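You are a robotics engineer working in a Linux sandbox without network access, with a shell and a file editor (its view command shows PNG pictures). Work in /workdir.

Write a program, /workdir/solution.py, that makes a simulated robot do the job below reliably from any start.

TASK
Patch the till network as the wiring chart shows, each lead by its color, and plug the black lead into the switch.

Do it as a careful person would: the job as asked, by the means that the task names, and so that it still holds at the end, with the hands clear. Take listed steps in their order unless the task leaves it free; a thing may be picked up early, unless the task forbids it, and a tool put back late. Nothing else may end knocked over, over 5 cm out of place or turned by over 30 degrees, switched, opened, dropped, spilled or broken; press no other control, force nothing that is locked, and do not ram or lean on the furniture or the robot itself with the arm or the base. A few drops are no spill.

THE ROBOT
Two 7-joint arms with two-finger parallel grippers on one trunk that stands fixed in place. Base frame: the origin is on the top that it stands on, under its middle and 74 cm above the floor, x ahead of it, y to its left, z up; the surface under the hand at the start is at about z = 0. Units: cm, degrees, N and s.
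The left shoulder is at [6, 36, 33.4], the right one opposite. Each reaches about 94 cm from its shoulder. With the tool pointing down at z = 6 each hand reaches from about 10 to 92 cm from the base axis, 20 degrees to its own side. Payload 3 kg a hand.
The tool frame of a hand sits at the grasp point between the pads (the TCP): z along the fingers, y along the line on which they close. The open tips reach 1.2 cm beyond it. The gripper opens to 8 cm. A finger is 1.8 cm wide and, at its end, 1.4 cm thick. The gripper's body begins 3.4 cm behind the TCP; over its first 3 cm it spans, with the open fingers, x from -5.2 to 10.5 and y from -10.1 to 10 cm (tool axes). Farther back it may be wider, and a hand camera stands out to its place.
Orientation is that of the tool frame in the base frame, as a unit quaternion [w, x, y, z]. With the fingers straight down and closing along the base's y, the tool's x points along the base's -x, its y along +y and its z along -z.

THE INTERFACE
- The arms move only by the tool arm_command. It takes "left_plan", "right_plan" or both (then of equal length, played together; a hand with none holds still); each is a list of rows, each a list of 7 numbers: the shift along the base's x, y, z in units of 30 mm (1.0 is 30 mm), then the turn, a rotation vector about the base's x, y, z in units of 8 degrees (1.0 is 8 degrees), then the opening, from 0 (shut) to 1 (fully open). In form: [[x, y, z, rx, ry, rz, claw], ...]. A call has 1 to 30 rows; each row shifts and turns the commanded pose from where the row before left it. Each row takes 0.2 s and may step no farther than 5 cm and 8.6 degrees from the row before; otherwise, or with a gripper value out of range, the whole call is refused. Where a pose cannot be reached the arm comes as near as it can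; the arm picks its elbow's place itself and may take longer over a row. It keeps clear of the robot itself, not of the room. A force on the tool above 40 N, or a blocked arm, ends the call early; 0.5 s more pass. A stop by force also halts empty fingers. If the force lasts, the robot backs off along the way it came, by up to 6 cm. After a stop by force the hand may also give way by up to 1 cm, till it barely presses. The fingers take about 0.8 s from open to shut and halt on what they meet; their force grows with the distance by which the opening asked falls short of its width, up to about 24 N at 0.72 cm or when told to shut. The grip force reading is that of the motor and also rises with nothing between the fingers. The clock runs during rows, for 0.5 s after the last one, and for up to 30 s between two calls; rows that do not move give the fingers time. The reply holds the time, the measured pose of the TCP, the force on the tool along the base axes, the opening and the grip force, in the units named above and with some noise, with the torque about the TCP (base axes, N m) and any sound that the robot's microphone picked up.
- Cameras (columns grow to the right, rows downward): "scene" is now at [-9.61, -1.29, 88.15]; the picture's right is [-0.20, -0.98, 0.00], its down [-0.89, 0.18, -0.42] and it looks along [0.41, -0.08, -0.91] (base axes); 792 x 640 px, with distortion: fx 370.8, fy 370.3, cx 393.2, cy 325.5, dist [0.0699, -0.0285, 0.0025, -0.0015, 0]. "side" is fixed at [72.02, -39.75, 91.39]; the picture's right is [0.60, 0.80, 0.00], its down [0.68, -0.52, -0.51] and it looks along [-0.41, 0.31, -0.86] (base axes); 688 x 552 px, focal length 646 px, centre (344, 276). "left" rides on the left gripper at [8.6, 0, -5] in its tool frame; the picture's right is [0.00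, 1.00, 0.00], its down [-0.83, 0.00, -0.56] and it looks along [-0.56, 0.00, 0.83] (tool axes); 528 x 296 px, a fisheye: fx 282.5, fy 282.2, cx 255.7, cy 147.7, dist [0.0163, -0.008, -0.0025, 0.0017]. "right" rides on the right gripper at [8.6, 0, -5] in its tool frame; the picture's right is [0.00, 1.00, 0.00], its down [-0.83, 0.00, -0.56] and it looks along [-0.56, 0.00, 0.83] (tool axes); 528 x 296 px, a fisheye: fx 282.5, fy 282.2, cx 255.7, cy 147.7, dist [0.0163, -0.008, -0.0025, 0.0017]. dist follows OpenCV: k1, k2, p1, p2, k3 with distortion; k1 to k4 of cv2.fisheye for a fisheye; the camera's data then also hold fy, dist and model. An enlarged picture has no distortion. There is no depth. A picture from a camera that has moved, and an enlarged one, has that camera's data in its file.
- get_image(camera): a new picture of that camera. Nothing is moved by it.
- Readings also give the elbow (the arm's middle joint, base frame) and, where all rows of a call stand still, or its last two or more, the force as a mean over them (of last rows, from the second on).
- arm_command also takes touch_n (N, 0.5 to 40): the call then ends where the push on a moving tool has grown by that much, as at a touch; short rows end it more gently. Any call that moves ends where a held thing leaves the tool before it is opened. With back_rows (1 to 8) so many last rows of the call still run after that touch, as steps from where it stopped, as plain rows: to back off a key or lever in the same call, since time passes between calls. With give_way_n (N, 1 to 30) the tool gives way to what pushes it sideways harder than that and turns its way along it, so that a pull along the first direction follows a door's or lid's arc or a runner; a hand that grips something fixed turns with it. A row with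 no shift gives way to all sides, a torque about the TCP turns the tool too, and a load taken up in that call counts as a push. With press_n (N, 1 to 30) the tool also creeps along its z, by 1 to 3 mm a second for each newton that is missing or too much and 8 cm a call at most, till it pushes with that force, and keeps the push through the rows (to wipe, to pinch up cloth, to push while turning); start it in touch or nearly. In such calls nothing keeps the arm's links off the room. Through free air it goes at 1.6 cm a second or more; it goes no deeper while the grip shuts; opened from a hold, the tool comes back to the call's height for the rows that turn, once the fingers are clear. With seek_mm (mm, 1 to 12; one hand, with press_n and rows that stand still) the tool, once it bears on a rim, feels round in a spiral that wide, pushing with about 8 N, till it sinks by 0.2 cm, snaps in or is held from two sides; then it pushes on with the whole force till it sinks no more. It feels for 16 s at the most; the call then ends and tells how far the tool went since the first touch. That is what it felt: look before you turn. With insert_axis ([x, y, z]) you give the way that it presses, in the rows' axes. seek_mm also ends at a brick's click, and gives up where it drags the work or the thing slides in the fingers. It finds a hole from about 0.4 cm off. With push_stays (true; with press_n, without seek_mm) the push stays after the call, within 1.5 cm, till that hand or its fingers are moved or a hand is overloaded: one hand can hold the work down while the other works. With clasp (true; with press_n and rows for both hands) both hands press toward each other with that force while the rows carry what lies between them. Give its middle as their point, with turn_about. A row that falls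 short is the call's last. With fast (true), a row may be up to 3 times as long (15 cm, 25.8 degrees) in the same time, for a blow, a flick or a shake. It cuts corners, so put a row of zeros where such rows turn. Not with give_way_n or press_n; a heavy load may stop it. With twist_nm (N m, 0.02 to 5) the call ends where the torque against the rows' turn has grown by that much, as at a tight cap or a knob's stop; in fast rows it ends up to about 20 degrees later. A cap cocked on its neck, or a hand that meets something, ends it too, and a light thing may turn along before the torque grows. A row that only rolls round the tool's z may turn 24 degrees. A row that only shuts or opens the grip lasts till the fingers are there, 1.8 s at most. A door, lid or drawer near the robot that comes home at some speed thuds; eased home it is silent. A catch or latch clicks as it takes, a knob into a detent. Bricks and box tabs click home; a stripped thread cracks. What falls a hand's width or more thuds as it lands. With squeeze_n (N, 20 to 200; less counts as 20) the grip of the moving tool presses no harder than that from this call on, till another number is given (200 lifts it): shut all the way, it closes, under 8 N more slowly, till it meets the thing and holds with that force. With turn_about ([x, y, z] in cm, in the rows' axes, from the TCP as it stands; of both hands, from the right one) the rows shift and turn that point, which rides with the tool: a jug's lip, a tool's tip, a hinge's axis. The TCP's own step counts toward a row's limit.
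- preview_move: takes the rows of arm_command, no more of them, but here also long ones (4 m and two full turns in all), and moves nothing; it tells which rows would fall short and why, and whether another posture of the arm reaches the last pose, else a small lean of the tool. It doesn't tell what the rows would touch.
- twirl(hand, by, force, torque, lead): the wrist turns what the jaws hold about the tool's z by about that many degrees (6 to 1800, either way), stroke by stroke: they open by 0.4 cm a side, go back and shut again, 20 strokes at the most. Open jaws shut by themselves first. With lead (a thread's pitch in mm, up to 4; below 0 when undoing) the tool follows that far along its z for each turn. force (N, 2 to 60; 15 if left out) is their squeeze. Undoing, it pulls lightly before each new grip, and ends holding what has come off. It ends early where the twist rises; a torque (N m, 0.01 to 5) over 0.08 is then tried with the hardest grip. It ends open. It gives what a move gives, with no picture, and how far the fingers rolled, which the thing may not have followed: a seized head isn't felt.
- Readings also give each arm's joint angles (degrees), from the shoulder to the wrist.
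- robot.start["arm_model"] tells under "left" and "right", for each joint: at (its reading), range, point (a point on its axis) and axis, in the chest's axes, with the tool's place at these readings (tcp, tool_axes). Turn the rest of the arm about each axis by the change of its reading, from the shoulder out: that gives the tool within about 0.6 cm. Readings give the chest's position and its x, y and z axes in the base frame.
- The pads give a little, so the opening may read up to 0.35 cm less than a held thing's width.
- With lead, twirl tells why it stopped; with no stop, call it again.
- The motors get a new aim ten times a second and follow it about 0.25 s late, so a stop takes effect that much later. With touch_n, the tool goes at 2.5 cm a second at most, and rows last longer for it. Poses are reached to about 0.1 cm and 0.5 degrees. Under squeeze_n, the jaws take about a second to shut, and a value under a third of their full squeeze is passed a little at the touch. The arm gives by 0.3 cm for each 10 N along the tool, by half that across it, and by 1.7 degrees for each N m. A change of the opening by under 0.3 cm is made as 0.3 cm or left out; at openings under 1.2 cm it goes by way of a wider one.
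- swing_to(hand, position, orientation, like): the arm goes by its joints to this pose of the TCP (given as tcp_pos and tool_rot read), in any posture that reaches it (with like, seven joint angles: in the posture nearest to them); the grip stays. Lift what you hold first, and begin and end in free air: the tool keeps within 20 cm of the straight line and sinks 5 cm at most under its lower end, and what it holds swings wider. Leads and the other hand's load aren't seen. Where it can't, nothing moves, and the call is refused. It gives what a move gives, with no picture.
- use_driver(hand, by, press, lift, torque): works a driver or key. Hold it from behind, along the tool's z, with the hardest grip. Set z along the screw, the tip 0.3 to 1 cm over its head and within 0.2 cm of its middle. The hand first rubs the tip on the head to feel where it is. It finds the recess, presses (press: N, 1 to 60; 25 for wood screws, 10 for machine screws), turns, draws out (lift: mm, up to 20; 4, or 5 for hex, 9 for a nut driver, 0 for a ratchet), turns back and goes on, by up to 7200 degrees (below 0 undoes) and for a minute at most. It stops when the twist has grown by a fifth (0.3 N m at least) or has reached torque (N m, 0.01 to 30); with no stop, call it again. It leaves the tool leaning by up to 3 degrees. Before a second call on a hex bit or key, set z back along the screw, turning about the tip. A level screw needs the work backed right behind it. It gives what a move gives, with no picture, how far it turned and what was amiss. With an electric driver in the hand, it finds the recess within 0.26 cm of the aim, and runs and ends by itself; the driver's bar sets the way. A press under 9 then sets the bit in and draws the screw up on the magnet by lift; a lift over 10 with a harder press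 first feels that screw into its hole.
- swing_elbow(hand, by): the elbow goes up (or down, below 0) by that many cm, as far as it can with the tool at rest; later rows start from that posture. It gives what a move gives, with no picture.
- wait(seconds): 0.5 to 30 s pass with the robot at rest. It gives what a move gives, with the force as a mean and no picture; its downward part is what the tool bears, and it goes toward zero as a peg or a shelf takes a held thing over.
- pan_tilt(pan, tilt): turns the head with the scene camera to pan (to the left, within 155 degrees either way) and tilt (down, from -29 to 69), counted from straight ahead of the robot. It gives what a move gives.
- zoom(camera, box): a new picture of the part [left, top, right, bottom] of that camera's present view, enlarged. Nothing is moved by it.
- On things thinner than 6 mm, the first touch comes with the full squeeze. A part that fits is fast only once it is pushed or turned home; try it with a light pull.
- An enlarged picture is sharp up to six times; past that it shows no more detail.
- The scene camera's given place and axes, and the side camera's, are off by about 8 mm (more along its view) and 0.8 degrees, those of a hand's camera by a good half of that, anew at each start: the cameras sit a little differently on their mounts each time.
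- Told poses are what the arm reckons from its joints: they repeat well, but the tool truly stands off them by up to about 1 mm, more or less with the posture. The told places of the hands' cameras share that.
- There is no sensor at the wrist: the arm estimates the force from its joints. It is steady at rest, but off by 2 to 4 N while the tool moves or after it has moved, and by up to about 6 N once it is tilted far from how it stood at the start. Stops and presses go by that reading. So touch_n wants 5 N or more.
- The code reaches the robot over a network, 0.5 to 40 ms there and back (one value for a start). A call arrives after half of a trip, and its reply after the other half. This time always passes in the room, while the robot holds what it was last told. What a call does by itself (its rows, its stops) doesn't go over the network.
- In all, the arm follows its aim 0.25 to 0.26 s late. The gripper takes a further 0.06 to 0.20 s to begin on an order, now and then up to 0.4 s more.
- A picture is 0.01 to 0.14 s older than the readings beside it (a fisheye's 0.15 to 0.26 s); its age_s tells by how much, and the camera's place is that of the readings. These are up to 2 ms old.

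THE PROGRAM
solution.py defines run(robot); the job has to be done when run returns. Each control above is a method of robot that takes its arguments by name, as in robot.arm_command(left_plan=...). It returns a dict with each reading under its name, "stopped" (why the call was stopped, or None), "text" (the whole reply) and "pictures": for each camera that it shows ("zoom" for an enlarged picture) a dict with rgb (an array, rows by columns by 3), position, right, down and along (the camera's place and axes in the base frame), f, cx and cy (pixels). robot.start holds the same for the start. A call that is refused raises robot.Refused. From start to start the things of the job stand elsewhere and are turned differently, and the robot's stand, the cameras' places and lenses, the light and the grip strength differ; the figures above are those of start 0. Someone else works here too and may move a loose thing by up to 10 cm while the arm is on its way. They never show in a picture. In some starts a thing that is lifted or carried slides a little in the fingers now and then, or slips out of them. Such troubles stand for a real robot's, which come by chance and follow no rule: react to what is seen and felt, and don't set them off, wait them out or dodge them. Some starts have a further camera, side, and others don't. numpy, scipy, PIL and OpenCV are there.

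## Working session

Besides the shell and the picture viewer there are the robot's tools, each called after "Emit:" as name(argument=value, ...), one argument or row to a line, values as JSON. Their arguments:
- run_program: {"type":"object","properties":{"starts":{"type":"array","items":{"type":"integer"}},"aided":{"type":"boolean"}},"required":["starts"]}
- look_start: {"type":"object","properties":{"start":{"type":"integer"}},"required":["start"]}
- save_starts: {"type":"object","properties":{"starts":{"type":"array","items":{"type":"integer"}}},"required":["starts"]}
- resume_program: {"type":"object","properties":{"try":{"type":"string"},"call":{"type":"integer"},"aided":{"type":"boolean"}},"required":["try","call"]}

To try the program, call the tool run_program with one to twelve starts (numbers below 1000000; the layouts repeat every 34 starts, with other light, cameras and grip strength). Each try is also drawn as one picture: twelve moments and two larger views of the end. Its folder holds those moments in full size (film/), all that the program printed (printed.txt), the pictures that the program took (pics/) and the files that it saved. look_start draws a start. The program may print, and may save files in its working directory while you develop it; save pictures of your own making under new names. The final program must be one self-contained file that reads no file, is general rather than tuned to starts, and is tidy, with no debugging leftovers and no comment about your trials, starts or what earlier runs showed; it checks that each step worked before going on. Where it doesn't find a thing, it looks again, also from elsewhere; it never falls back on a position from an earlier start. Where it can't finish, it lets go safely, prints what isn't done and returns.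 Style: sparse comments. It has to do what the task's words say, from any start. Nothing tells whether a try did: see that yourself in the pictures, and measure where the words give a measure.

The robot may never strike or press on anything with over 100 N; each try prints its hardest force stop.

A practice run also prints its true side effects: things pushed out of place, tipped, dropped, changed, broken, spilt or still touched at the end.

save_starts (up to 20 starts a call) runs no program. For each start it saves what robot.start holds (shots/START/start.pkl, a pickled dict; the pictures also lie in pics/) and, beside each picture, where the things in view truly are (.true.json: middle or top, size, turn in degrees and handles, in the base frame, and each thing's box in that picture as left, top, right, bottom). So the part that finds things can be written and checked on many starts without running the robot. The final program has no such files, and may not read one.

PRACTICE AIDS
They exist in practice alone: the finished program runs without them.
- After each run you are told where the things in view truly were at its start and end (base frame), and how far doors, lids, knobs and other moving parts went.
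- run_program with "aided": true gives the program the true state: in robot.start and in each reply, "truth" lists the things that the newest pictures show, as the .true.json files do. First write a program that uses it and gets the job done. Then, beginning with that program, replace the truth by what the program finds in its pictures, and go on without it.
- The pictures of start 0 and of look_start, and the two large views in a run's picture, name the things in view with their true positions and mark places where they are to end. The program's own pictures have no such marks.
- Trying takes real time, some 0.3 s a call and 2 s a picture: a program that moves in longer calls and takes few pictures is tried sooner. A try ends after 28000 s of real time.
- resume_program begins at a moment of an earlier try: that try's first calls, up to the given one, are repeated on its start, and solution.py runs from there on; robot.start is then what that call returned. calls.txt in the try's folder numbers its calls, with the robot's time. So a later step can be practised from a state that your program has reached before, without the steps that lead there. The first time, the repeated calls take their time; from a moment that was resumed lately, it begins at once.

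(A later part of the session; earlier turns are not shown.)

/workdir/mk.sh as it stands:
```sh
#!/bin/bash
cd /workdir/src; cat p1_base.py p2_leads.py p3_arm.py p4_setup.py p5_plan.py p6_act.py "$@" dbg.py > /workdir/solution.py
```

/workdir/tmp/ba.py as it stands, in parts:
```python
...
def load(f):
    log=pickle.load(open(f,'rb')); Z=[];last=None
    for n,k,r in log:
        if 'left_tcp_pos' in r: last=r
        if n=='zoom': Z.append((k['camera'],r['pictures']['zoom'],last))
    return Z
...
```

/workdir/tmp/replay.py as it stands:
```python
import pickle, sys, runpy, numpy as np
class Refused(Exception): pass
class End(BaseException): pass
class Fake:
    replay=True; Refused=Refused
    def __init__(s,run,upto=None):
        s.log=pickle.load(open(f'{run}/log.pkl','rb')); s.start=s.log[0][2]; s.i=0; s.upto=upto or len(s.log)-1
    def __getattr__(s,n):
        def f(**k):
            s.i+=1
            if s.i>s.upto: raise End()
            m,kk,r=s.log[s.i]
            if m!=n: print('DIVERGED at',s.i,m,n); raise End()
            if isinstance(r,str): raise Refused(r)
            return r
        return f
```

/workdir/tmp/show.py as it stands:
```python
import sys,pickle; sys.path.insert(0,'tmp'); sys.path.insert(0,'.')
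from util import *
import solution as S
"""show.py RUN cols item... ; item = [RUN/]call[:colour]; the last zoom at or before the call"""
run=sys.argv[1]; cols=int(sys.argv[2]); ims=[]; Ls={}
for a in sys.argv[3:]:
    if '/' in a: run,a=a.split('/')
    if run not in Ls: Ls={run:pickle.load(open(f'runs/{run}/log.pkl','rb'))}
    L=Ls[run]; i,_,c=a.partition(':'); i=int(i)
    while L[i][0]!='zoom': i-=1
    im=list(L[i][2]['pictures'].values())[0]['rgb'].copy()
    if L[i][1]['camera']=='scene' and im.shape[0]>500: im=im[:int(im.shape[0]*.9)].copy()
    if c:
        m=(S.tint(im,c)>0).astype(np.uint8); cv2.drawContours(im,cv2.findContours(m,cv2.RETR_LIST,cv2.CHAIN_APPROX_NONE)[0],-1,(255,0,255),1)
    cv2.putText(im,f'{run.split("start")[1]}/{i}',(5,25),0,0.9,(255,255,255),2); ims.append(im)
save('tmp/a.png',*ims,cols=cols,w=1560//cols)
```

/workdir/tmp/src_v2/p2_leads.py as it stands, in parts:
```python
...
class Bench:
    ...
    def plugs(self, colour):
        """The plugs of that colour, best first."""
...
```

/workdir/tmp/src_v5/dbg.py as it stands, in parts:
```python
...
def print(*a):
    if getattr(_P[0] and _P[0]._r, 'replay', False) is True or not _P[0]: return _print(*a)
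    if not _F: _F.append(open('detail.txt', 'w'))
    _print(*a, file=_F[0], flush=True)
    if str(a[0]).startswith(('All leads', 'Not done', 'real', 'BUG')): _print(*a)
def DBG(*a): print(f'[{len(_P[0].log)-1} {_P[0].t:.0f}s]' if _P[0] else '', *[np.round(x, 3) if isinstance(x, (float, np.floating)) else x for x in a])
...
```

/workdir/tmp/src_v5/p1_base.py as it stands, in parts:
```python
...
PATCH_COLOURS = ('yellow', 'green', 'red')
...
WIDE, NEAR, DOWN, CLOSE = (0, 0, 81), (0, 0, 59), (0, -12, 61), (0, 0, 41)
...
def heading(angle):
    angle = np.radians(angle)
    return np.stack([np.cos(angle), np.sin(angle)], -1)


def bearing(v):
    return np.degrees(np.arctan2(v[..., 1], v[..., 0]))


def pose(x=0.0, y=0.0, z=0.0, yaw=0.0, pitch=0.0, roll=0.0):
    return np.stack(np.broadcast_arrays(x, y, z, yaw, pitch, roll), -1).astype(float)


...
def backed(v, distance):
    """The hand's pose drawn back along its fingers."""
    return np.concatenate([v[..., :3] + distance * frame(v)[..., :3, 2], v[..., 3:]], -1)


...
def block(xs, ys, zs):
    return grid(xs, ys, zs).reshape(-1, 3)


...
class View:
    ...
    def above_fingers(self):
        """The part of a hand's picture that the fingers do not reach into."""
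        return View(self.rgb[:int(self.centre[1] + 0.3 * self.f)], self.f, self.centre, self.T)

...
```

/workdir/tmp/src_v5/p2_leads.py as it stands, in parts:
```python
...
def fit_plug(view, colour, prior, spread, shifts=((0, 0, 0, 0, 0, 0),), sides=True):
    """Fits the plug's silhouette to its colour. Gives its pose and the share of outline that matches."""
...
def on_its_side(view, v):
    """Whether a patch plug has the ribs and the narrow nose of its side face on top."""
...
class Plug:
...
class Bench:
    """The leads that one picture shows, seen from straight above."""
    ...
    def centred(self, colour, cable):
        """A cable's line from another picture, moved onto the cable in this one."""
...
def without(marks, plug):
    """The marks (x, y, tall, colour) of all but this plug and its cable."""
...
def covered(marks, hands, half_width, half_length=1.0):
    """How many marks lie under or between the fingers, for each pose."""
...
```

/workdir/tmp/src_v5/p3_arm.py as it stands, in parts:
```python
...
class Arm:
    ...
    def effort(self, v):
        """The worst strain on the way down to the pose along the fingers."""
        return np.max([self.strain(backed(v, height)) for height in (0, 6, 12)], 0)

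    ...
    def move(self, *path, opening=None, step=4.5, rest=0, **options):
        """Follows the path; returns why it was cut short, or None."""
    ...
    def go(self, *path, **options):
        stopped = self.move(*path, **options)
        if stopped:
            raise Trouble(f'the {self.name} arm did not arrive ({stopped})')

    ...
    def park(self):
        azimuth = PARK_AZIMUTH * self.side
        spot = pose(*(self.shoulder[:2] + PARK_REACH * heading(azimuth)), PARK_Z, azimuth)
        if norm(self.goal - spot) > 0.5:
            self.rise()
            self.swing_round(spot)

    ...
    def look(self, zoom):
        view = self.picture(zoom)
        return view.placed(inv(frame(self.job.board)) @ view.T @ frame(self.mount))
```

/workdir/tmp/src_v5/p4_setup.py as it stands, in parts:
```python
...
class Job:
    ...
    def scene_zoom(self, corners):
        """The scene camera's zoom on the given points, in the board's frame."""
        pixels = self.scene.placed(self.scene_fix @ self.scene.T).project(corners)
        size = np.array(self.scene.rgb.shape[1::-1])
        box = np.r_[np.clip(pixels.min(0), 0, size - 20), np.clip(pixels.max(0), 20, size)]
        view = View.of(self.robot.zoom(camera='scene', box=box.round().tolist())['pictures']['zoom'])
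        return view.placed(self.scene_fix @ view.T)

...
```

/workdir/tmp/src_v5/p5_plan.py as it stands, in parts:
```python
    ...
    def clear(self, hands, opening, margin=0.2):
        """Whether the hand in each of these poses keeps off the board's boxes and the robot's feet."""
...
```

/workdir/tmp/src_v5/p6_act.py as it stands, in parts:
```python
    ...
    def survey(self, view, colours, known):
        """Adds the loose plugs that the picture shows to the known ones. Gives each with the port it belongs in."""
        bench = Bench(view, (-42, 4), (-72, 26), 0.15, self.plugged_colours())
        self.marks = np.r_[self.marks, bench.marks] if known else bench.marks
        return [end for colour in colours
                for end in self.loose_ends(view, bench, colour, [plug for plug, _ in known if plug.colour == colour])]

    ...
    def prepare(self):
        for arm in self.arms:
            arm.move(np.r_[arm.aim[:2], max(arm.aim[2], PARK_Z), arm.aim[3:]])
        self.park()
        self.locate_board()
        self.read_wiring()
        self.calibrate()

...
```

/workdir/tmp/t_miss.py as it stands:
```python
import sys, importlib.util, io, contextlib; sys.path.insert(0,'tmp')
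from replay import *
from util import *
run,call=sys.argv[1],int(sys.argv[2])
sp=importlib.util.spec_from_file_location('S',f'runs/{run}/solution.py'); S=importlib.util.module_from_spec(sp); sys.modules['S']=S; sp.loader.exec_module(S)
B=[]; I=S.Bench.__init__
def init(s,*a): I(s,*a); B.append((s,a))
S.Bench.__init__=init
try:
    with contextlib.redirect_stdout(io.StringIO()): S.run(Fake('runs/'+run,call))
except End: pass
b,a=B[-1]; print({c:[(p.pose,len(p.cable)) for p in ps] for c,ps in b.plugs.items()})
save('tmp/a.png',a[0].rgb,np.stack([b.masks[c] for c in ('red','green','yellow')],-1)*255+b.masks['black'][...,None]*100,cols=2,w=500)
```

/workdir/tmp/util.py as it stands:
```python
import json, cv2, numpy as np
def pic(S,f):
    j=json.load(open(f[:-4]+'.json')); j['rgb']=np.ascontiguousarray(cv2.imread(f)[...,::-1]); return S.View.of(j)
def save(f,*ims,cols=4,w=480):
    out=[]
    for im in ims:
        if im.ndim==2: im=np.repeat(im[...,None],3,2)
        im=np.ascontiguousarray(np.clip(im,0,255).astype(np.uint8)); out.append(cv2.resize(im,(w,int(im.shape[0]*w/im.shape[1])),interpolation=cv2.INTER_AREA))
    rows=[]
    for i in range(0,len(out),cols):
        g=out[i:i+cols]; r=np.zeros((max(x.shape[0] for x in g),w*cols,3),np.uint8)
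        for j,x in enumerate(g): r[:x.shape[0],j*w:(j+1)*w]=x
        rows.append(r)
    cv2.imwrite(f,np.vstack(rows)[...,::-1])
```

```bash
cd /workdir && cat > src/x5.py <<'E'


def run(robot):
    job = Job(robot)
    job.prepare()
    ends = job.survey(job.scene_zoom(block([-34, 8], [20, -66], [0])), PATCH_COLOURS, [])
    count = 0
    for plug, port in ends:
        if plug.hidden or len(plug.cable) < 20: continue
        others = without(job.marks, plug)
        n = 5
        yaw = bearing(plug.cable[n - 2] - plug.cable[n + 2])
        hand = pose(*plug.cable[n], 1.45, yaw)
        if covered(others, hand[None], 3.5, 4)[0] > 2 or not job.clear(backed(hand, 0)[None], 0.0)[0]: continue
        arm = min(job.arms, key=lambda a: a.effort(hand))
        if arm.effort(hand) > 0.97: continue
        travel, tip = [(0.9, 0.25), (1.3, 0.25), (1.3, 0.05), (0.9, 0.38)][count % 4]
        count += 1
        try:
            arm.travel(backed(hand, 6), 0.0)
            for k in range(4):
                view = arm.look(CLOSE)
                bench = Bench(view.above_fingers(), (hand[0] - 11, hand[0] + 11), (hand[1] - 11, hand[1] + 11), 0.1, set())
                seen = min(bench.plugs[plug.colour], key=lambda p: norm(p.pose[:2] - plug.pose[:2]))
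                place, match = fit_plug(view, plug.colour, seen.pose, [1, 1, 0.08, 15, 3, 4])
                DBG('ROLL', plug.colour, travel, tip, k, place, round(match, 2), 'side', on_its_side(view, place))
                if k == 3: break
                cable = bench.centred(plug.colour, plug.cable)
                plug = Plug(plug.colour, place, cable)
                left = heading(hand[3] + 90)
                start = pose(*(cable[n] + left * (0.7 - travel / 4)), tip + 1.2, hand[3])
                arm.go(start + pose(z=1.5), rest=2)
                aim = start + np.r_[(arm.aim - arm.at)[:3], 0, 0, 0]
                arm.move(aim, step=0.5, rest=2)
                DBG('   pressed', arm.force, arm.at - start)
                arm.move(aim + pose(*(left * travel)), step=0.15, rest=2)
                DBG('   rolled', arm.force, arm.at - start)
                arm.move(arm.aim + pose(z=1), step=0.5)
                arm.go(backed(hand, 6), rest=2)
        except (Trouble, ValueError) as t:
            print(t)
        arm.park()
E
./mk.sh x5.py
```

```text
(no output)
```

Emit:
run_program(
  starts=[5,29,4,0],
  aided=true,
)

```text
start 5: the program ran to its end; ended at 97 s after 70 calls; force stops 0; side effects: none; picture: runs/025_start5/film.png
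truly, at the start (base frame, cm): yellow patch lead middle [35.3, 16.3, 0.3]; yellow plug middle [36.7, 40.1, 0.7], turned -2.0 degrees; yellow plug middle [33.2, -7.6, 0.7], turned 175.0 degrees; green patch lead middle [19.2, -6.1, 0.3]; green plug middle [18.5, 17.8, 0.7], turned 2.0 degrees; green plug middle [19.8, -30.0, 0.7], turned -178.0 degrees; red patch lead middle [32.6, 9.7, 0.3]; red plug middle [34.7, 33.5, 0.7], turned -6.0 degrees; red plug middle [30.6, -14.2, 0.7], turned 174.0 degrees; black power lead middle [29.6, -30.6, 0.6]; black plug middle [30.6, -25.1, 0.7], turned -64.0 degrees; wiring chart middle [62.1, 5.6, 13.3], turned -89.0 degrees; faucet lever middle [38.6, -40.2, 0.8], turned 0.0 degrees; chrome spout nut middle [43.6, -48.0, 0.6], turned -90.0 degrees; red valve cartridge middle [35.8, -48.0, 2.7], turned -70.0 degrees; chrome valve cover middle [43.6, -55.5, 1.6], turned -90.0 degrees
truly, at the end (base frame, cm): yellow patch lead middle [35.3, 16.3, 0.3]; yellow plug middle [36.7, 40.1, 0.7], turned -2.0 degrees; yellow plug middle [33.2, -7.6, 0.7], turned 175.0 degrees; green patch lead middle [18.3, -6.0, 0.3]; green plug middle [15.6, 17.7, 0.7], turned 5.0 degrees; green plug middle [19.8, -29.9, 0.7], turned -178.0 degrees; red patch lead middle [32.6, 9.7, 0.3]; red plug middle [34.7, 33.5, 0.7], turned -6.0 degrees; red plug middle [30.6, -14.2, 0.7], turned 174.0 degrees; black power lead middle [29.6, -30.6, 0.6]; black plug middle [30.6, -25.1, 0.7], turned -64.0 degrees; chrome valve cover middle [43.6, -55.5, 1.6], turned -90.0 degrees; bonnet nut middle [35.8, -55.5, 0.8], turned -90.0 degrees; swing spout middle [24.5, -77.8, 3.5], turned 0.0 degrees; rubber valve seat middle [28.0, -55.5, 0.8], turned -90.0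 degrees; white bearing ring middle [26.0, -62.5, 0.4], turned -90.0 degrees
truly, parts that move: line laser power switch turns from 0 (shut) to 50 (open) degrees: -0 at the start, -0 to -0 on the way, -0 at the end
real 107 cpu 4 calls 71

start 29: the program ran to its end; ended at 98 s after 72 calls; force stops 0; side effects: none; picture: runs/025_start29/film.png
truly, at the start (base frame, cm): yellow patch lead middle [29.1, -1.0, 0.5]; yellow plug middle [16.0, 17.8, 0.7], turned 49.0 degrees; yellow plug middle [33.1, -23.9, 0.7], turned 178.0 degrees; green patch lead middle [21.9, -10.2, 0.4]; green plug middle [30.7, 11.7, 1.2], turned -34.0 degrees; green plug middle [18.9, -33.7, 0.7], turned 177.0 degrees; red patch lead middle [27.2, -4.2, 0.3]; red plug middle [29.2, 19.1, 0.7], turned 7.0 degrees; red plug middle [21.4, -27.3, 0.7], turned 167.0 degrees; black power lead middle [29.9, -33.2, 0.6]; black plug middle [33.8, -27.7, 0.7], turned -76.0 degrees; wiring chart middle [61.6, -3.2, 13.3], turned -88.0 degrees; faucet lever middle [38.6, -45.2, 0.8], turned 0.0 degrees; red valve cartridge middle [35.8, -53.0, 2.7], turned -70.0 degrees; chrome spout nut middle [43.6, -53.0, 0.6], turned -90.0 degrees; blue index button middle [28.0, -53.0, 0.6], turned -90.0 degrees
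truly, at the end (base frame, cm): yellow patch lead middle [28.7, -1.3, 0.5]; yellow plug middle [14.1, 15.8, 0.7], turned 55.0 degrees; yellow plug middle [33.1, -23.9, 0.7], turned 178.0 degrees; green patch lead middle [21.9, -10.2, 0.4]; green plug middle [30.7, 11.7, 1.2], turned -34.0 degrees; green plug middle [18.9, -33.7, 0.7], turned 177.0 degrees; red patch lead middle [27.2, -4.2, 0.3]; red plug middle [29.2, 19.1, 0.7], turned 6.0 degrees; red plug middle [21.4, -27.3, 0.7], turned 167.0 degrees; black power lead middle [29.9, -33.2, 0.6]; black plug middle [33.8, -27.7, 0.7], turned -76.0 degrees; chrome valve cover middle [43.6, -60.5, 1.6], turned -90.0 degrees; bonnet nut middle [35.8, -60.5, 0.8], turned -90.0 degrees; red valve cartridge middle [35.8, -53.0, 2.7], turned -70.0 degrees; rubber valve seat middle [28.0, -60.5, 0.8], turned -90.0 degrees; white bearing ring middle [26.0, -67.5, 0.4], turned -90.0 degrees
truly, parts that move: line laser power switch turns from 0 (shut) to 50 (open) degrees: -0 at the start, -0 to -0 on the way, -0 at the end
real 113 cpu 4 calls 73

start 4: the program ran to its end; ended at 98 s after 70 calls; force stops 0; side effects: none; picture: runs/025_start4/film.png
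truly, at the start (base frame, cm): yellow patch lead middle [29.5, 22.8, 0.3]; yellow plug middle [28.5, 46.6, 0.7], turned 2.0 degrees; yellow plug middle [30.5, -1.1, 0.7], turned -178.0 degrees; green patch lead middle [9.2, -1.0, 0.3]; green plug middle [4.9, 22.5, 0.7], turned 10.0 degrees; green plug middle [13.3, -24.5, 0.7], turned -170.0 degrees; red patch lead middle [23.1, 6.2, 0.3]; red plug middle [23.6, 30.1, 0.7], turned -1.0 degrees; red plug middle [22.5, -17.7, 0.7], turned 179.0 degrees; black power lead middle [25.0, -25.8, 0.6]; black plug middle [27.1, -21.7, 0.7], turned -71.0 degrees; wiring chart middle [56.3, 10.6, 13.3], turned -90.0 degrees; line laser middle [107.5, -30.0, -10.5], turned -90.0 degrees; chrome spout nut middle [38.6, -43.0, 0.6], turned -90.0 degrees; faucet lever middle [33.6, -35.2, 0.8], turned 0.0 degrees; chrome valve cover middle [38.6, -50.5, 1.6], turned -90.0 degrees
truly, at the end (base frame, cm): yellow patch lead middle [29.5, 22.8, 0.3]; yellow plug middle [30.5, -1.1, 0.7], turned -178.0 degrees; green patch lead middle [9.2, -1.0, 0.3]; green plug middle [4.9, 22.5, 0.7], turned 10.0 degrees; green plug middle [13.3, -24.5, 0.7], turned -170.0 degrees; red patch lead middle [23.6, 6.2, 0.3]; red plug middle [23.6, 30.1, 0.7], turned -2.0 degrees; red plug middle [24.1, -17.6, 0.7], turned -180.0 degrees; black power lead middle [25.0, -25.8, 0.6]; black plug middle [27.1, -21.7, 0.7], turned -71.0 degrees; faucet leaflet middle [55.4, -73.0, 13.3], turned -90.0 degrees; chrome valve cover middle [38.6, -50.5, 1.6], turned -90.0 degrees; swing spout middle [19.5, -72.8, 3.5], turned 0.0 degrees; bonnet nut middle [30.8, -50.5, 0.8], turned -90.0 degrees; white bearing ring middle [21.0, -57.5, 0.4], turned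 -90.0 degrees; rubber valve seat middle [23.0, -50.5, 0.8], turned -90.0 degrees
truly, parts that move: line laser power switch turns from 0 (shut) to 50 (open) degrees: -0 at the start, -0 to -0 on the way, -0 at the end
real 110 cpu 4 calls 71

start 0: the program ran to its end; ended at 178 s after 122 calls; force stops 0; side effects: none; picture: runs/025_start0/film.png
truly, at the start (base frame, cm): yellow patch lead middle [21.3, -5.8, 0.3]; yellow plug middle [16.1, 17.5, 0.7], turned 12.0 degrees; yellow plug middle [26.3, -29.2, 0.7], turned -168.0 degrees; green patch lead middle [30.0, 5.2, 0.5]; green plug middle [23.3, 28.1, 0.7], turned 14.0 degrees; green plug middle [35.1, -18.1, 0.7], turned -174.0 degrees; red patch lead middle [28.3, -1.2, 0.3]; red plug middle [32.5, 21.9, 0.7], turned -24.0 degrees; red plug middle [30.3, -24.9, 0.7], turned -169.0 degrees; black power lead middle [30.1, -41.8, 0.6]; black plug middle [30.6, -37.1, 0.7], turned -62.0 degrees; chrome spout nut middle [43.6, -58.0, 0.6], turned -90.0 degrees; faucet lever middle [38.6, -50.2, 0.8], turned 0.0 degrees; wiring chart middle [61.6, -11.8, 13.3], turned -88.0 degrees; red valve cartridge middle [35.8, -58.0, 2.7], turned -70.0 degrees; chrome valve cover middle [43.6, -65.5, 1.6], turned -90.0 degrees
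truly, at the end (base frame, cm): yellow patch lead middle [21.6, -5.7, 0.3]; yellow plug middle [13.3, 16.7, 0.7], turned 17.0 degrees; yellow plug middle [30.7, -27.8, 0.7], turned -159.0 degrees; green patch lead middle [28.6, 5.4, 0.5]; green plug middle [18.9, 27.1, 0.7], turned 26.0 degrees; green plug middle [35.3, -17.4, 0.7], turned -169.0 degrees; red patch lead middle [28.5, -1.2, 0.3]; red plug middle [32.5, 21.9, 0.7], turned -24.0 degrees; red plug middle [32.1, -24.4, 0.7], turned -162.0 degrees; black power lead middle [30.1, -41.8, 0.6]; black plug middle [30.6, -37.1, 0.7], turned -62.0 degrees; red valve cartridge middle [35.8, -58.0, 2.7], turned -70.0 degrees; chrome valve cover middle [43.6, -65.5, 1.6], turned -90.0 degrees; bonnet nut middle [35.8, -65.5, 0.8], turned -90.0 degrees; rubber valve seat middle [28.0, -65.5, 0.8], turned -90.0 degrees; blue index button middle [28.0, -58.0, 0.6], turned -90.0 degrees
real 214 cpu 5 calls 123
```

```bash
cd /workdir; for s in 5 29 4 0; do echo == $s; grep -vE 'adjust|scene fix' runs/025_start$s/detail.txt | cut -c1-170; done
```

```text
== 5
[49 66s] ROLL green 0.9 0.25 0 [-21.05  -8.98   0.55  91.18  -8.3   -0.02] 0.91 side False
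[51 69s]    pressed [-0.3 -0.9  4.6] [-0.01  0.03  0.25 -0.04  0.16  0.  ]
[52 71s]    rolled [ 3.3 -0.8  5.9] [-0.67  0.05  0.23 -0.2   0.24 -0.08]
[55 74s] ROLL green 0.9 0.25 1 [-21.85  -9.07   0.62  92.09  -7.95   2.32] 0.93 side False
[57 77s]    pressed [-1.7 -4.3 10.8] [ 0.02  0.08  0.21 -0.04  0.16  0.  ]
[58 79s]    rolled [ 4.4 -0.5  6.7] [-0.65  0.08  0.23 -0.2   0.32 -0.16]
[61 82s] ROLL green 0.9 0.25 2 [-23.    -8.76   0.56  94.42  -2.75  -1.28] 0.9 side False
[63 85s]    pressed [-0.8 -2.5 10.9] [ 0.11  0.06  0.23 -0.04  0.08  0.08]
[64 87s]    rolled [2.8 2.2 5.7] [-0.71  0.11  0.23 -0.2   0.24 -0.08]
[67 90s] ROLL green 0.9 0.25 3 [-24.02  -8.67   0.58  95.12   0.35  -0.26] 1.0 side False
real 107 cpu 4 calls 71
== 29
[51 68s] ROLL yellow 0.9 0.25 0 [-23.8   -4.12   0.71 138.77  -2.01  -0.6 ] 0.72 side False
[53 71s]    pressed [ 0.8 -3.6 14.5] [ 0.01  0.03  0.21 -0.04 -0.11 -0.04]
[54 73s]    rolled [4.4 2.6 7. ] [-0.5  -0.52  0.24 -0.04  0.04 -0.11]
[57 76s] ROLL yellow 0.9 0.25 1 [-24.34  -4.55   0.7  138.79  -1.51  -0.22] 0.69 side False
[59 79s]    pressed [-0.3 -4.7 12. ] [ 0.    0.05  0.21 -0.04 -0.04  0.11]
[60 81s]    rolled [5.7 2.8 7.3] [-0.59 -0.53  0.24 -0.08  0.04 -0.11]
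[63 83s] ROLL yellow 0.9 0.25 2 [-25.21  -5.35   0.74 141.83   0.79  -1.12] 0.78 side False
[65 86s]    pressed [0.5 0.7 3.4] [-0.01  0.03  0.27 -0.04 -0.04  0.11]
[66 88s]    rolled [4.6 2.8 5.3] [-0.5  -0.45  0.25 -0.04 -0.02 -0.26]
[69 90s] ROLL yellow 0.9 0.25 3 [-25.81  -6.15   0.66 144.89  -0.91  -0.83] 0.7 side False
real 113 cpu 4 calls 73
== 4
[49 67s] ROLL red 0.9 0.25 0 [-11.92 -50.52   0.68 -91.05   0.41   0.31] 1.0 side False
[51 70s]    pressed [1.1 1.6 4.2] [-0.05 -0.01  0.27  0.05  0.24 -0.08]
[52 72s]    rolled [-3.21  2.59  5.9 ] [ 0.77 -0.12  0.24  0.05  0.32 -0.16]
[55 75s] ROLL red 0.9 0.25 1 [-11.16 -50.56   0.66 -92.56   0.09   0.33] 1.0 side False
[57 78s]    pressed [-1.   0.5  7.2] [ 0.04 -0.08  0.24  0.05  0.24 -0.08]
[58 80s]    rolled [-12.91   2.27   9.3 ] [ 0.43 -0.09  0.23 -0.11  0.32  0.  ]
[61 83s] ROLL red 0.9 0.25 2 [-10.46 -50.57   0.67 -90.78  -0.28   0.6 ] 0.89 side False
[63 86s]    pressed [-0.6  0.8  7.1] [ 0.03 -0.06  0.24  0.05  0.08  0.24]
[64 88s]    rolled [-22.21   2.85   9.9 ] [ 0.04 -0.06  0.22  0.05  0.08  0.24]
[67 91s] ROLL red 0.9 0.25 3 [-10.28 -50.52   0.65 -89.7   -0.17   0.3 ] 1.0 side False
real 110 cpu 4 calls 71
== 0
[49 66s] ROLL yellow 0.9 0.25 0 [-23.14  -0.28   0.56  99.62  -3.97  -1.59] 0.52 side True
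[51 69s]    pressed [-1.3 -5.7 12.4] [ 0.    0.02  0.24 -0.01  0.07 -0.09]
[52 71s]    rolled [3.7 1.2 7.1] [-0.71 -0.08  0.27 -0.17  0.29 -0.35]
[55 74s] ROLL yellow 0.9 0.25 1 [-23.93  -0.52   0.62 100.    -3.1   -0.44] 0.48 side True
[57 77s]    pressed [-3.5 -5.8 19.9] [ 0.03  0.06  0.21 -0.01  0.07 -0.09]
[58 79s]    rolled [4.6 0.7 9. ] [-0.69 -0.02  0.24 -0.17  0.22 -0.26]
[61 81s] ROLL yellow 0.9 0.25 2 [-25.2    0.77   0.64 102.5   -0.6    0.54] 0.8 side False
[63 84s]    pressed [-0.5  1.5  1.7] [-0.    0.05  0.3  -0.01  0.07 -0.09]
[64 86s]    rolled [3.5 0.5 7.3] [-0.69 -0.04  0.27 -0.17  0.15 -0.18]
[67 89s] ROLL yellow 0.9 0.25 3 [-26.35   0.47   0.68 105.48  -1.17   0.82] 1.0 side False
[75 105s] ROLL yellow 1.3 0.25 0 [-12.96 -46.66   0.65 -78.49  -2.08  -0.63] 0.96 side False
[77 109s]    pressed [-1.   1.4  8.6] [ 0.01 -0.04  0.3   0.01 -0.02 -0.16]
[78 112s]    rolled [-3.7 -1.3  6.9] [ 1.12  0.21  0.3  -0.08  0.14 -0.18]
[81 114s] ROLL yellow 1.3 0.25 1 [-11.61 -46.27   0.63 -77.07  -1.33   0.03] 0.99 side False
[83 117s]    pressed [-1.7  2.   7.5] [-0.05 -0.04  0.29  0.01 -0.09 -0.07]
[84 120s]    rolled [-4.5 -2.3  6.7] [ 1.04  0.15  0.29 -0.24  0.05 -0.25]
[87 122s] ROLL yellow 1.3 0.25 2 [-10.09 -45.96   0.7  -74.32   0.89   0.35] 0.98 side False
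[89 125s]    pressed [-1.   3.5  6.9] [-0.   -0.05  0.32  0.01 -0.18 -0.14]
[90 128s]    rolled [-4.2 -1.9  5.1] [ 1.08  0.19  0.3  -0.08 -0.02 -0.16]
[93 130s] ROLL yellow 1.3 0.25 3 [ -8.47 -45.53   0.67 -69.5    1.47   0.  ] 1.0 side False
[101 145s] ROLL green 1.3 0.05 0 [-16.11  10.59   0.69 102.68  -0.12  -1.99] 0.7 side True
[103 148s]    pressed [ 0.1 -2.8  8.4] [ 0.01  0.03  0.46 -0.23  0.13 -0.34]
[104 150s]    rolled [5.  1.6 5.7] [-0.87 -0.14  0.48 -0.3   0.27 -0.52]
[107 153s] ROLL green 1.3 0.05 1 [-17.76  11.33   0.73 106.5   -0.88   1.01] 0.78 side True
[109 156s]    pressed [-2.  -4.3  9.9] [-0.01  0.03  0.45 -0.23  0.14 -0.18]
[110 159s]    rolled [4.6 2.4 8.3] [-0.92 -0.11  0.45  0.02  0.2  -0.43]
[113 161s] ROLL green 1.3 0.05 2 [-19.34  10.95   0.7  111.65  -1.15   0.72] 1.0 side False
[115 164s]    pressed [-0.4 -0.7  6.9] [-0.01  0.04  0.47  0.18  0.07 -0.09]
[116 167s]    rolled [4.8 1.1 6.1] [-1.01 -0.18  0.45  0.02  0.21 -0.27]
[119 169s] ROLL green 1.3 0.05 3 [-20.87  10.63   0.61 115.4   -0.06  -1.08] 1.0 side False
real 214 cpu 5 calls 123
```

```bash
cd /workdir && python3 tmp/show.py 025_start0 4 49:yellow 55 61 67 101:green 107 113 119 025_start4/49 55 61 67
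```

```text
(no output)
```

View /workdir/tmp/a.png

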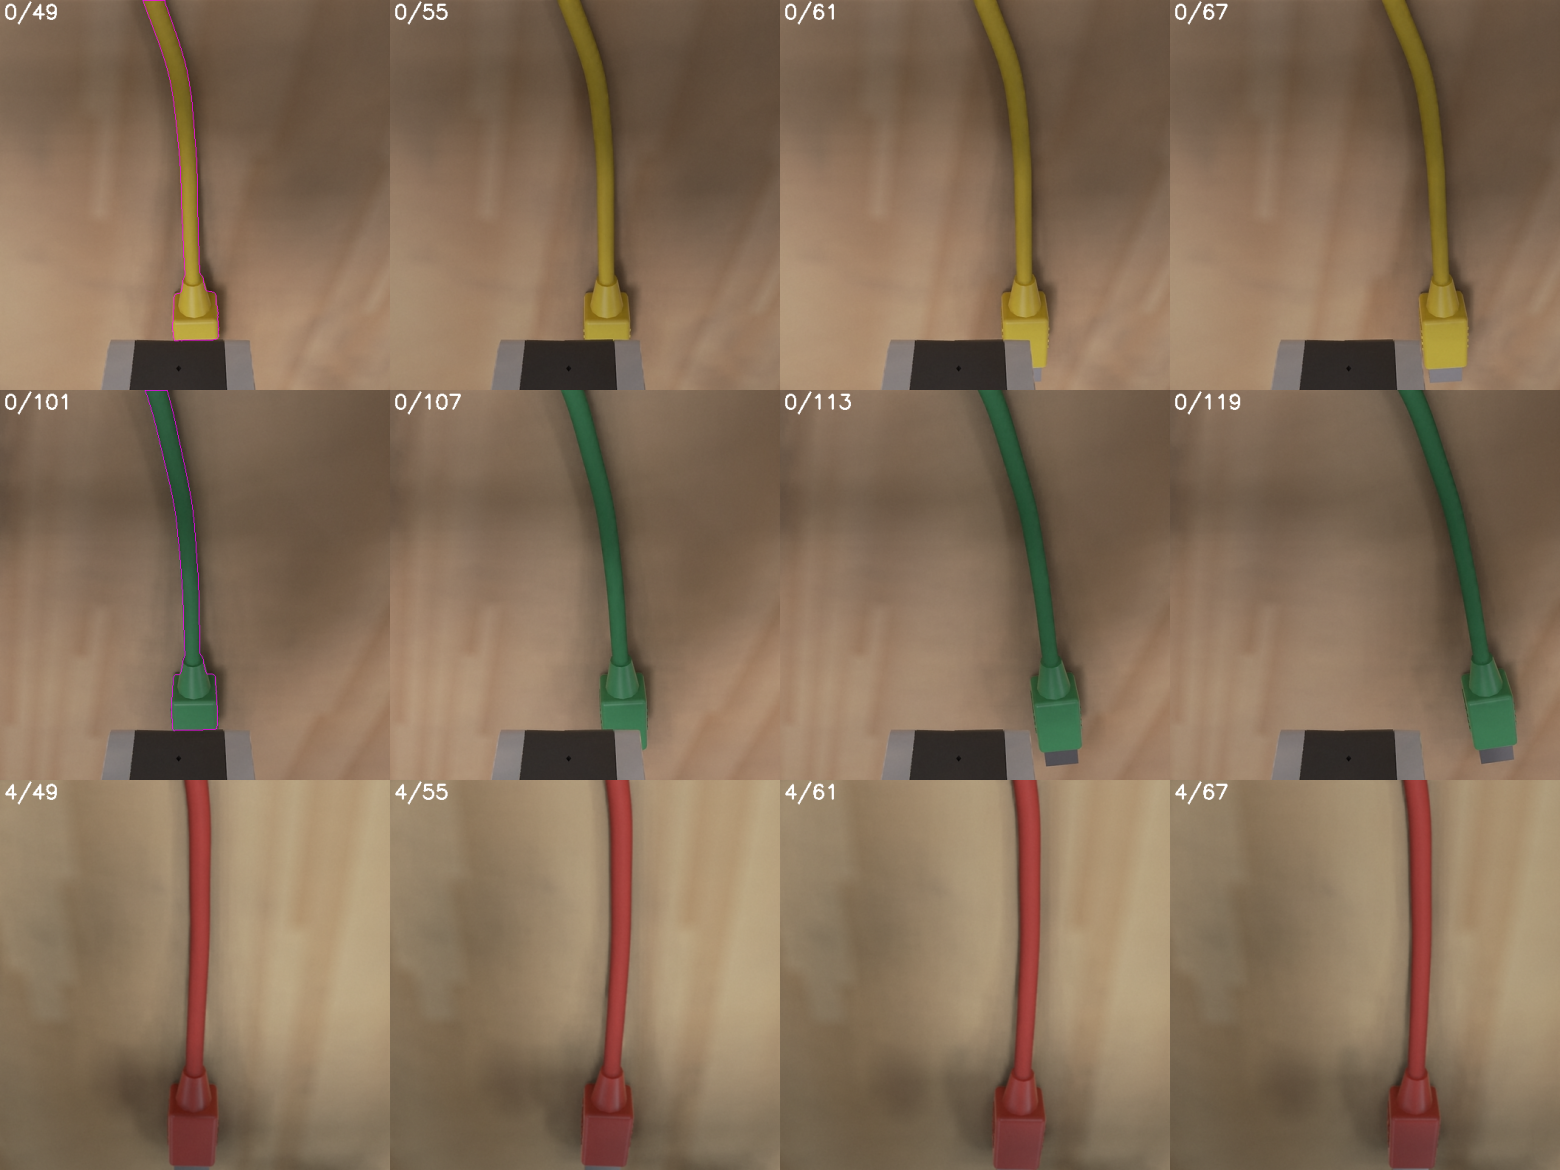

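```bash
cd /workdir && python3 - <<'E'
import pickle
L=pickle.load(open('runs/024_start4/log.pkl','rb'))
z=[(i,l[1]['camera']) for i,l in enumerate(L) if l[0]=='zoom' and (240<i<520 or 790<i<830)]
print(z)
E
python3 tmp/show.py 024_start4 4 244 251 267 276 301 310 360 369 395 404 502 816
```

```text
[(244, 'scene'), (249, 'left'), (252, 'left'), (267, 'scene'), (272, 'left'), (275, 'left'), (279, 'scene'), (284, 'left'), (287, 'left'), (301, 'scene'), (306, 'left'), (309, 'left'), (313, 'scene'), (317, 'scene'), (322, 'left'), (325, 'left'), (360, 'scene'), (365, 'left'), (368, 'left'), (372, 'scene'), (377, 'right'), (380, 'right'), (395, 'scene'), (400, 'right'), (403, 'right'), (407, 'scene'), (412, 'left'), (415, 'left'), (471, 'scene'), (476, 'right'), (479, 'right'), (494, 'scene'), (499, 'right'), (502, 'right'), (508, 'right'), (512, 'right'), (796, 'scene'), (801, 'left'), (804, 'left'), (808, 'scene'), (813, 'left'), (816, 'left'), (822, 'left'), (826, 'left')]
```

View /workdir/tmp/a.png

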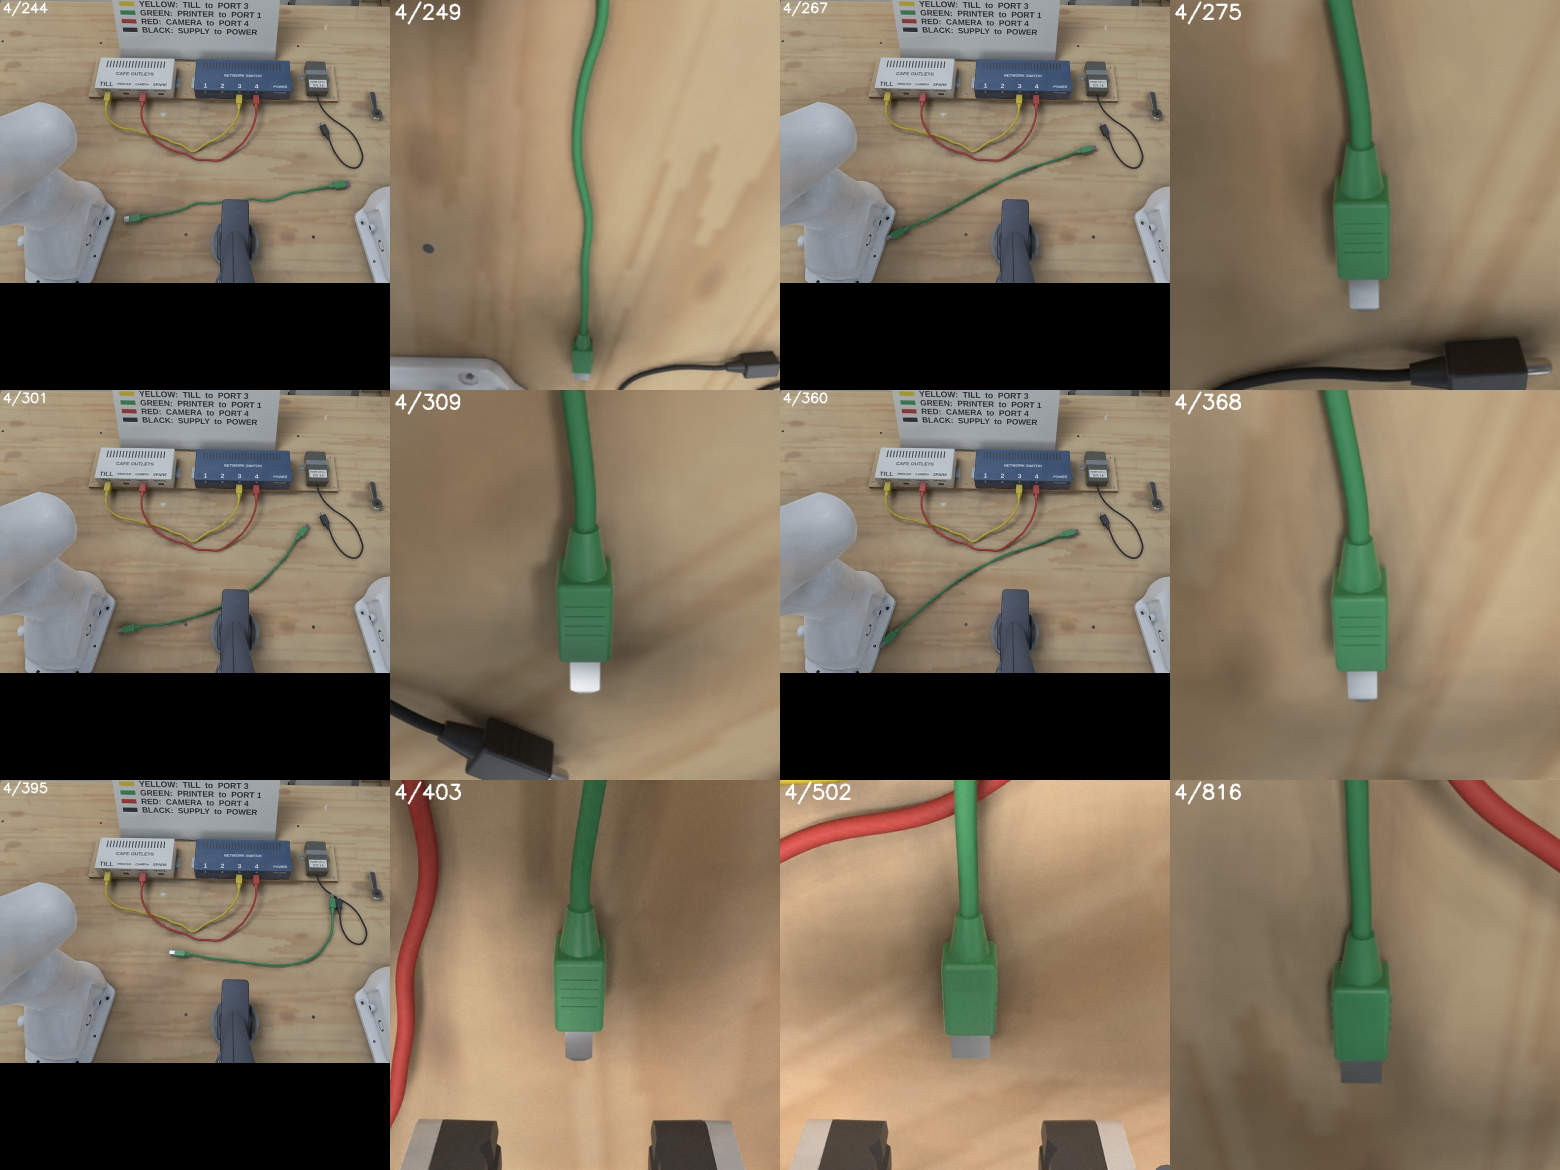

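```bash
cd /workdir && python3 tmp/show.py 024_start13 4 294 317 326 336 361 370 384 393 428 437 634 643
```

```text
(no output)
```

View /workdir/tmp/a.png

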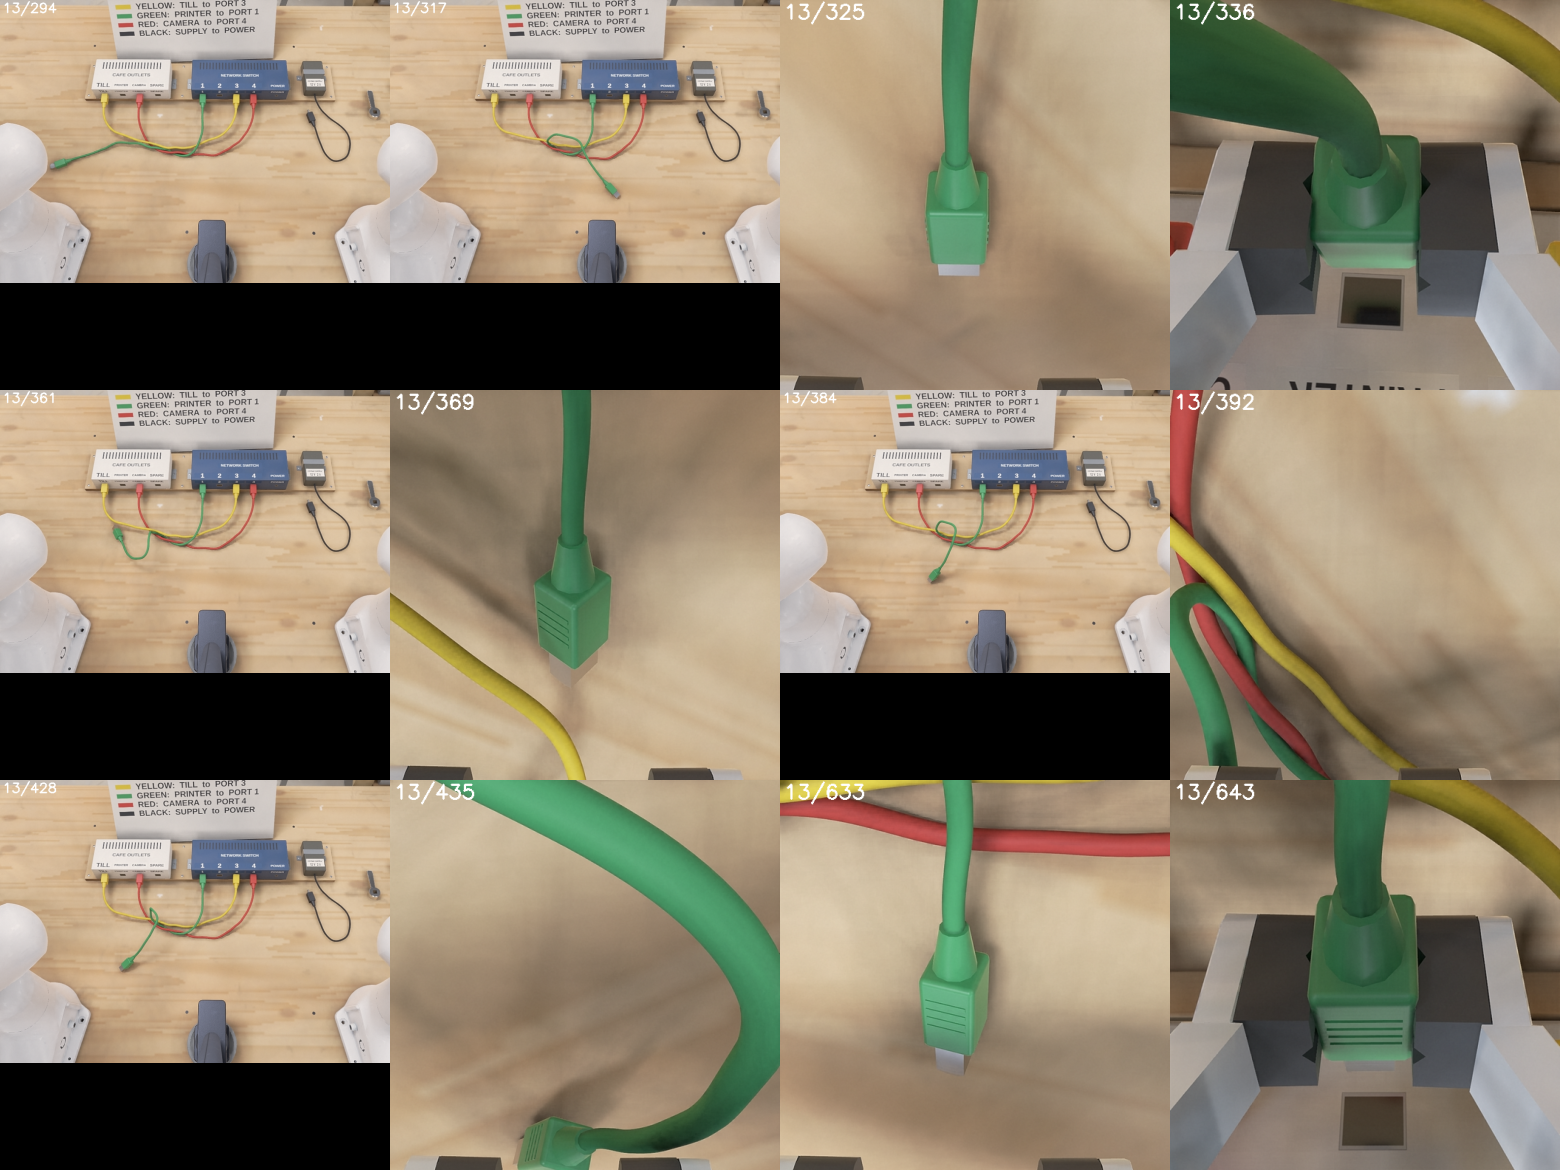

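```bash
cd /workdir && python3 tmp/t_miss.py 024_start29 180 && cp tmp/a.png tmp/a1.png; grep -n -B3 'black plug is no longer' runs/024_start29/detail.txt | cut -c1-140; python3 tmp/t_miss.py 024_start29 308 && python3 -c "
import cv2,numpy as np
cv2.imwrite('tmp/a.png',np.hstack([cv2.resize(cv2.imread(f),(760,380)) for f in ('tmp/a1.png','tmp/a.png')]))"
```

```text
{'yellow': [], 'green': [], 'red': [], 'black': []}
199-[292 390s]    option 33.5 black 8 [  2.76 -45.05  35.89] cable left [ -3.54 -49.17   1.26  15.     0.     0.  ] 2.0 False
200-[299 414s]    option 21.0 black 8 [ -4.81 -49.92  12.06] plug left [ -6.38 -50.25   1.33  12.06   0.     0.  ] 3.0 True
201-[299 414s] DO black 8 plug left [ -6. -50.   1.  12.   0.   0.] True
202:the black plug is no longer there; looking again
{'yellow': [(array([  0.34, -33.26,   0.7 ,  -5.  ,   0.  ,   0.  ]), 84), (array([0.3 , 0.74, 0.7 , 3.12, 0.  , 0.  ]), 84)], 'green': [(array([  0.31, -24.44,   0.7 ,  -1.  ,   0.  ,   0.  ]), 84), (array([ 0.31, -3.78,  0.7 ,  3.  ,  0.  ,  0.  ]), 84)], 'red': [(array([  0.34, -37.49,   0.7 ,  -1.67,   0.  ,   0.  ]), 46), (array([-8.61,  2.29,  0.7 , 74.  ,  0.  ,  0.  ]), 25)], 'black': []}
```

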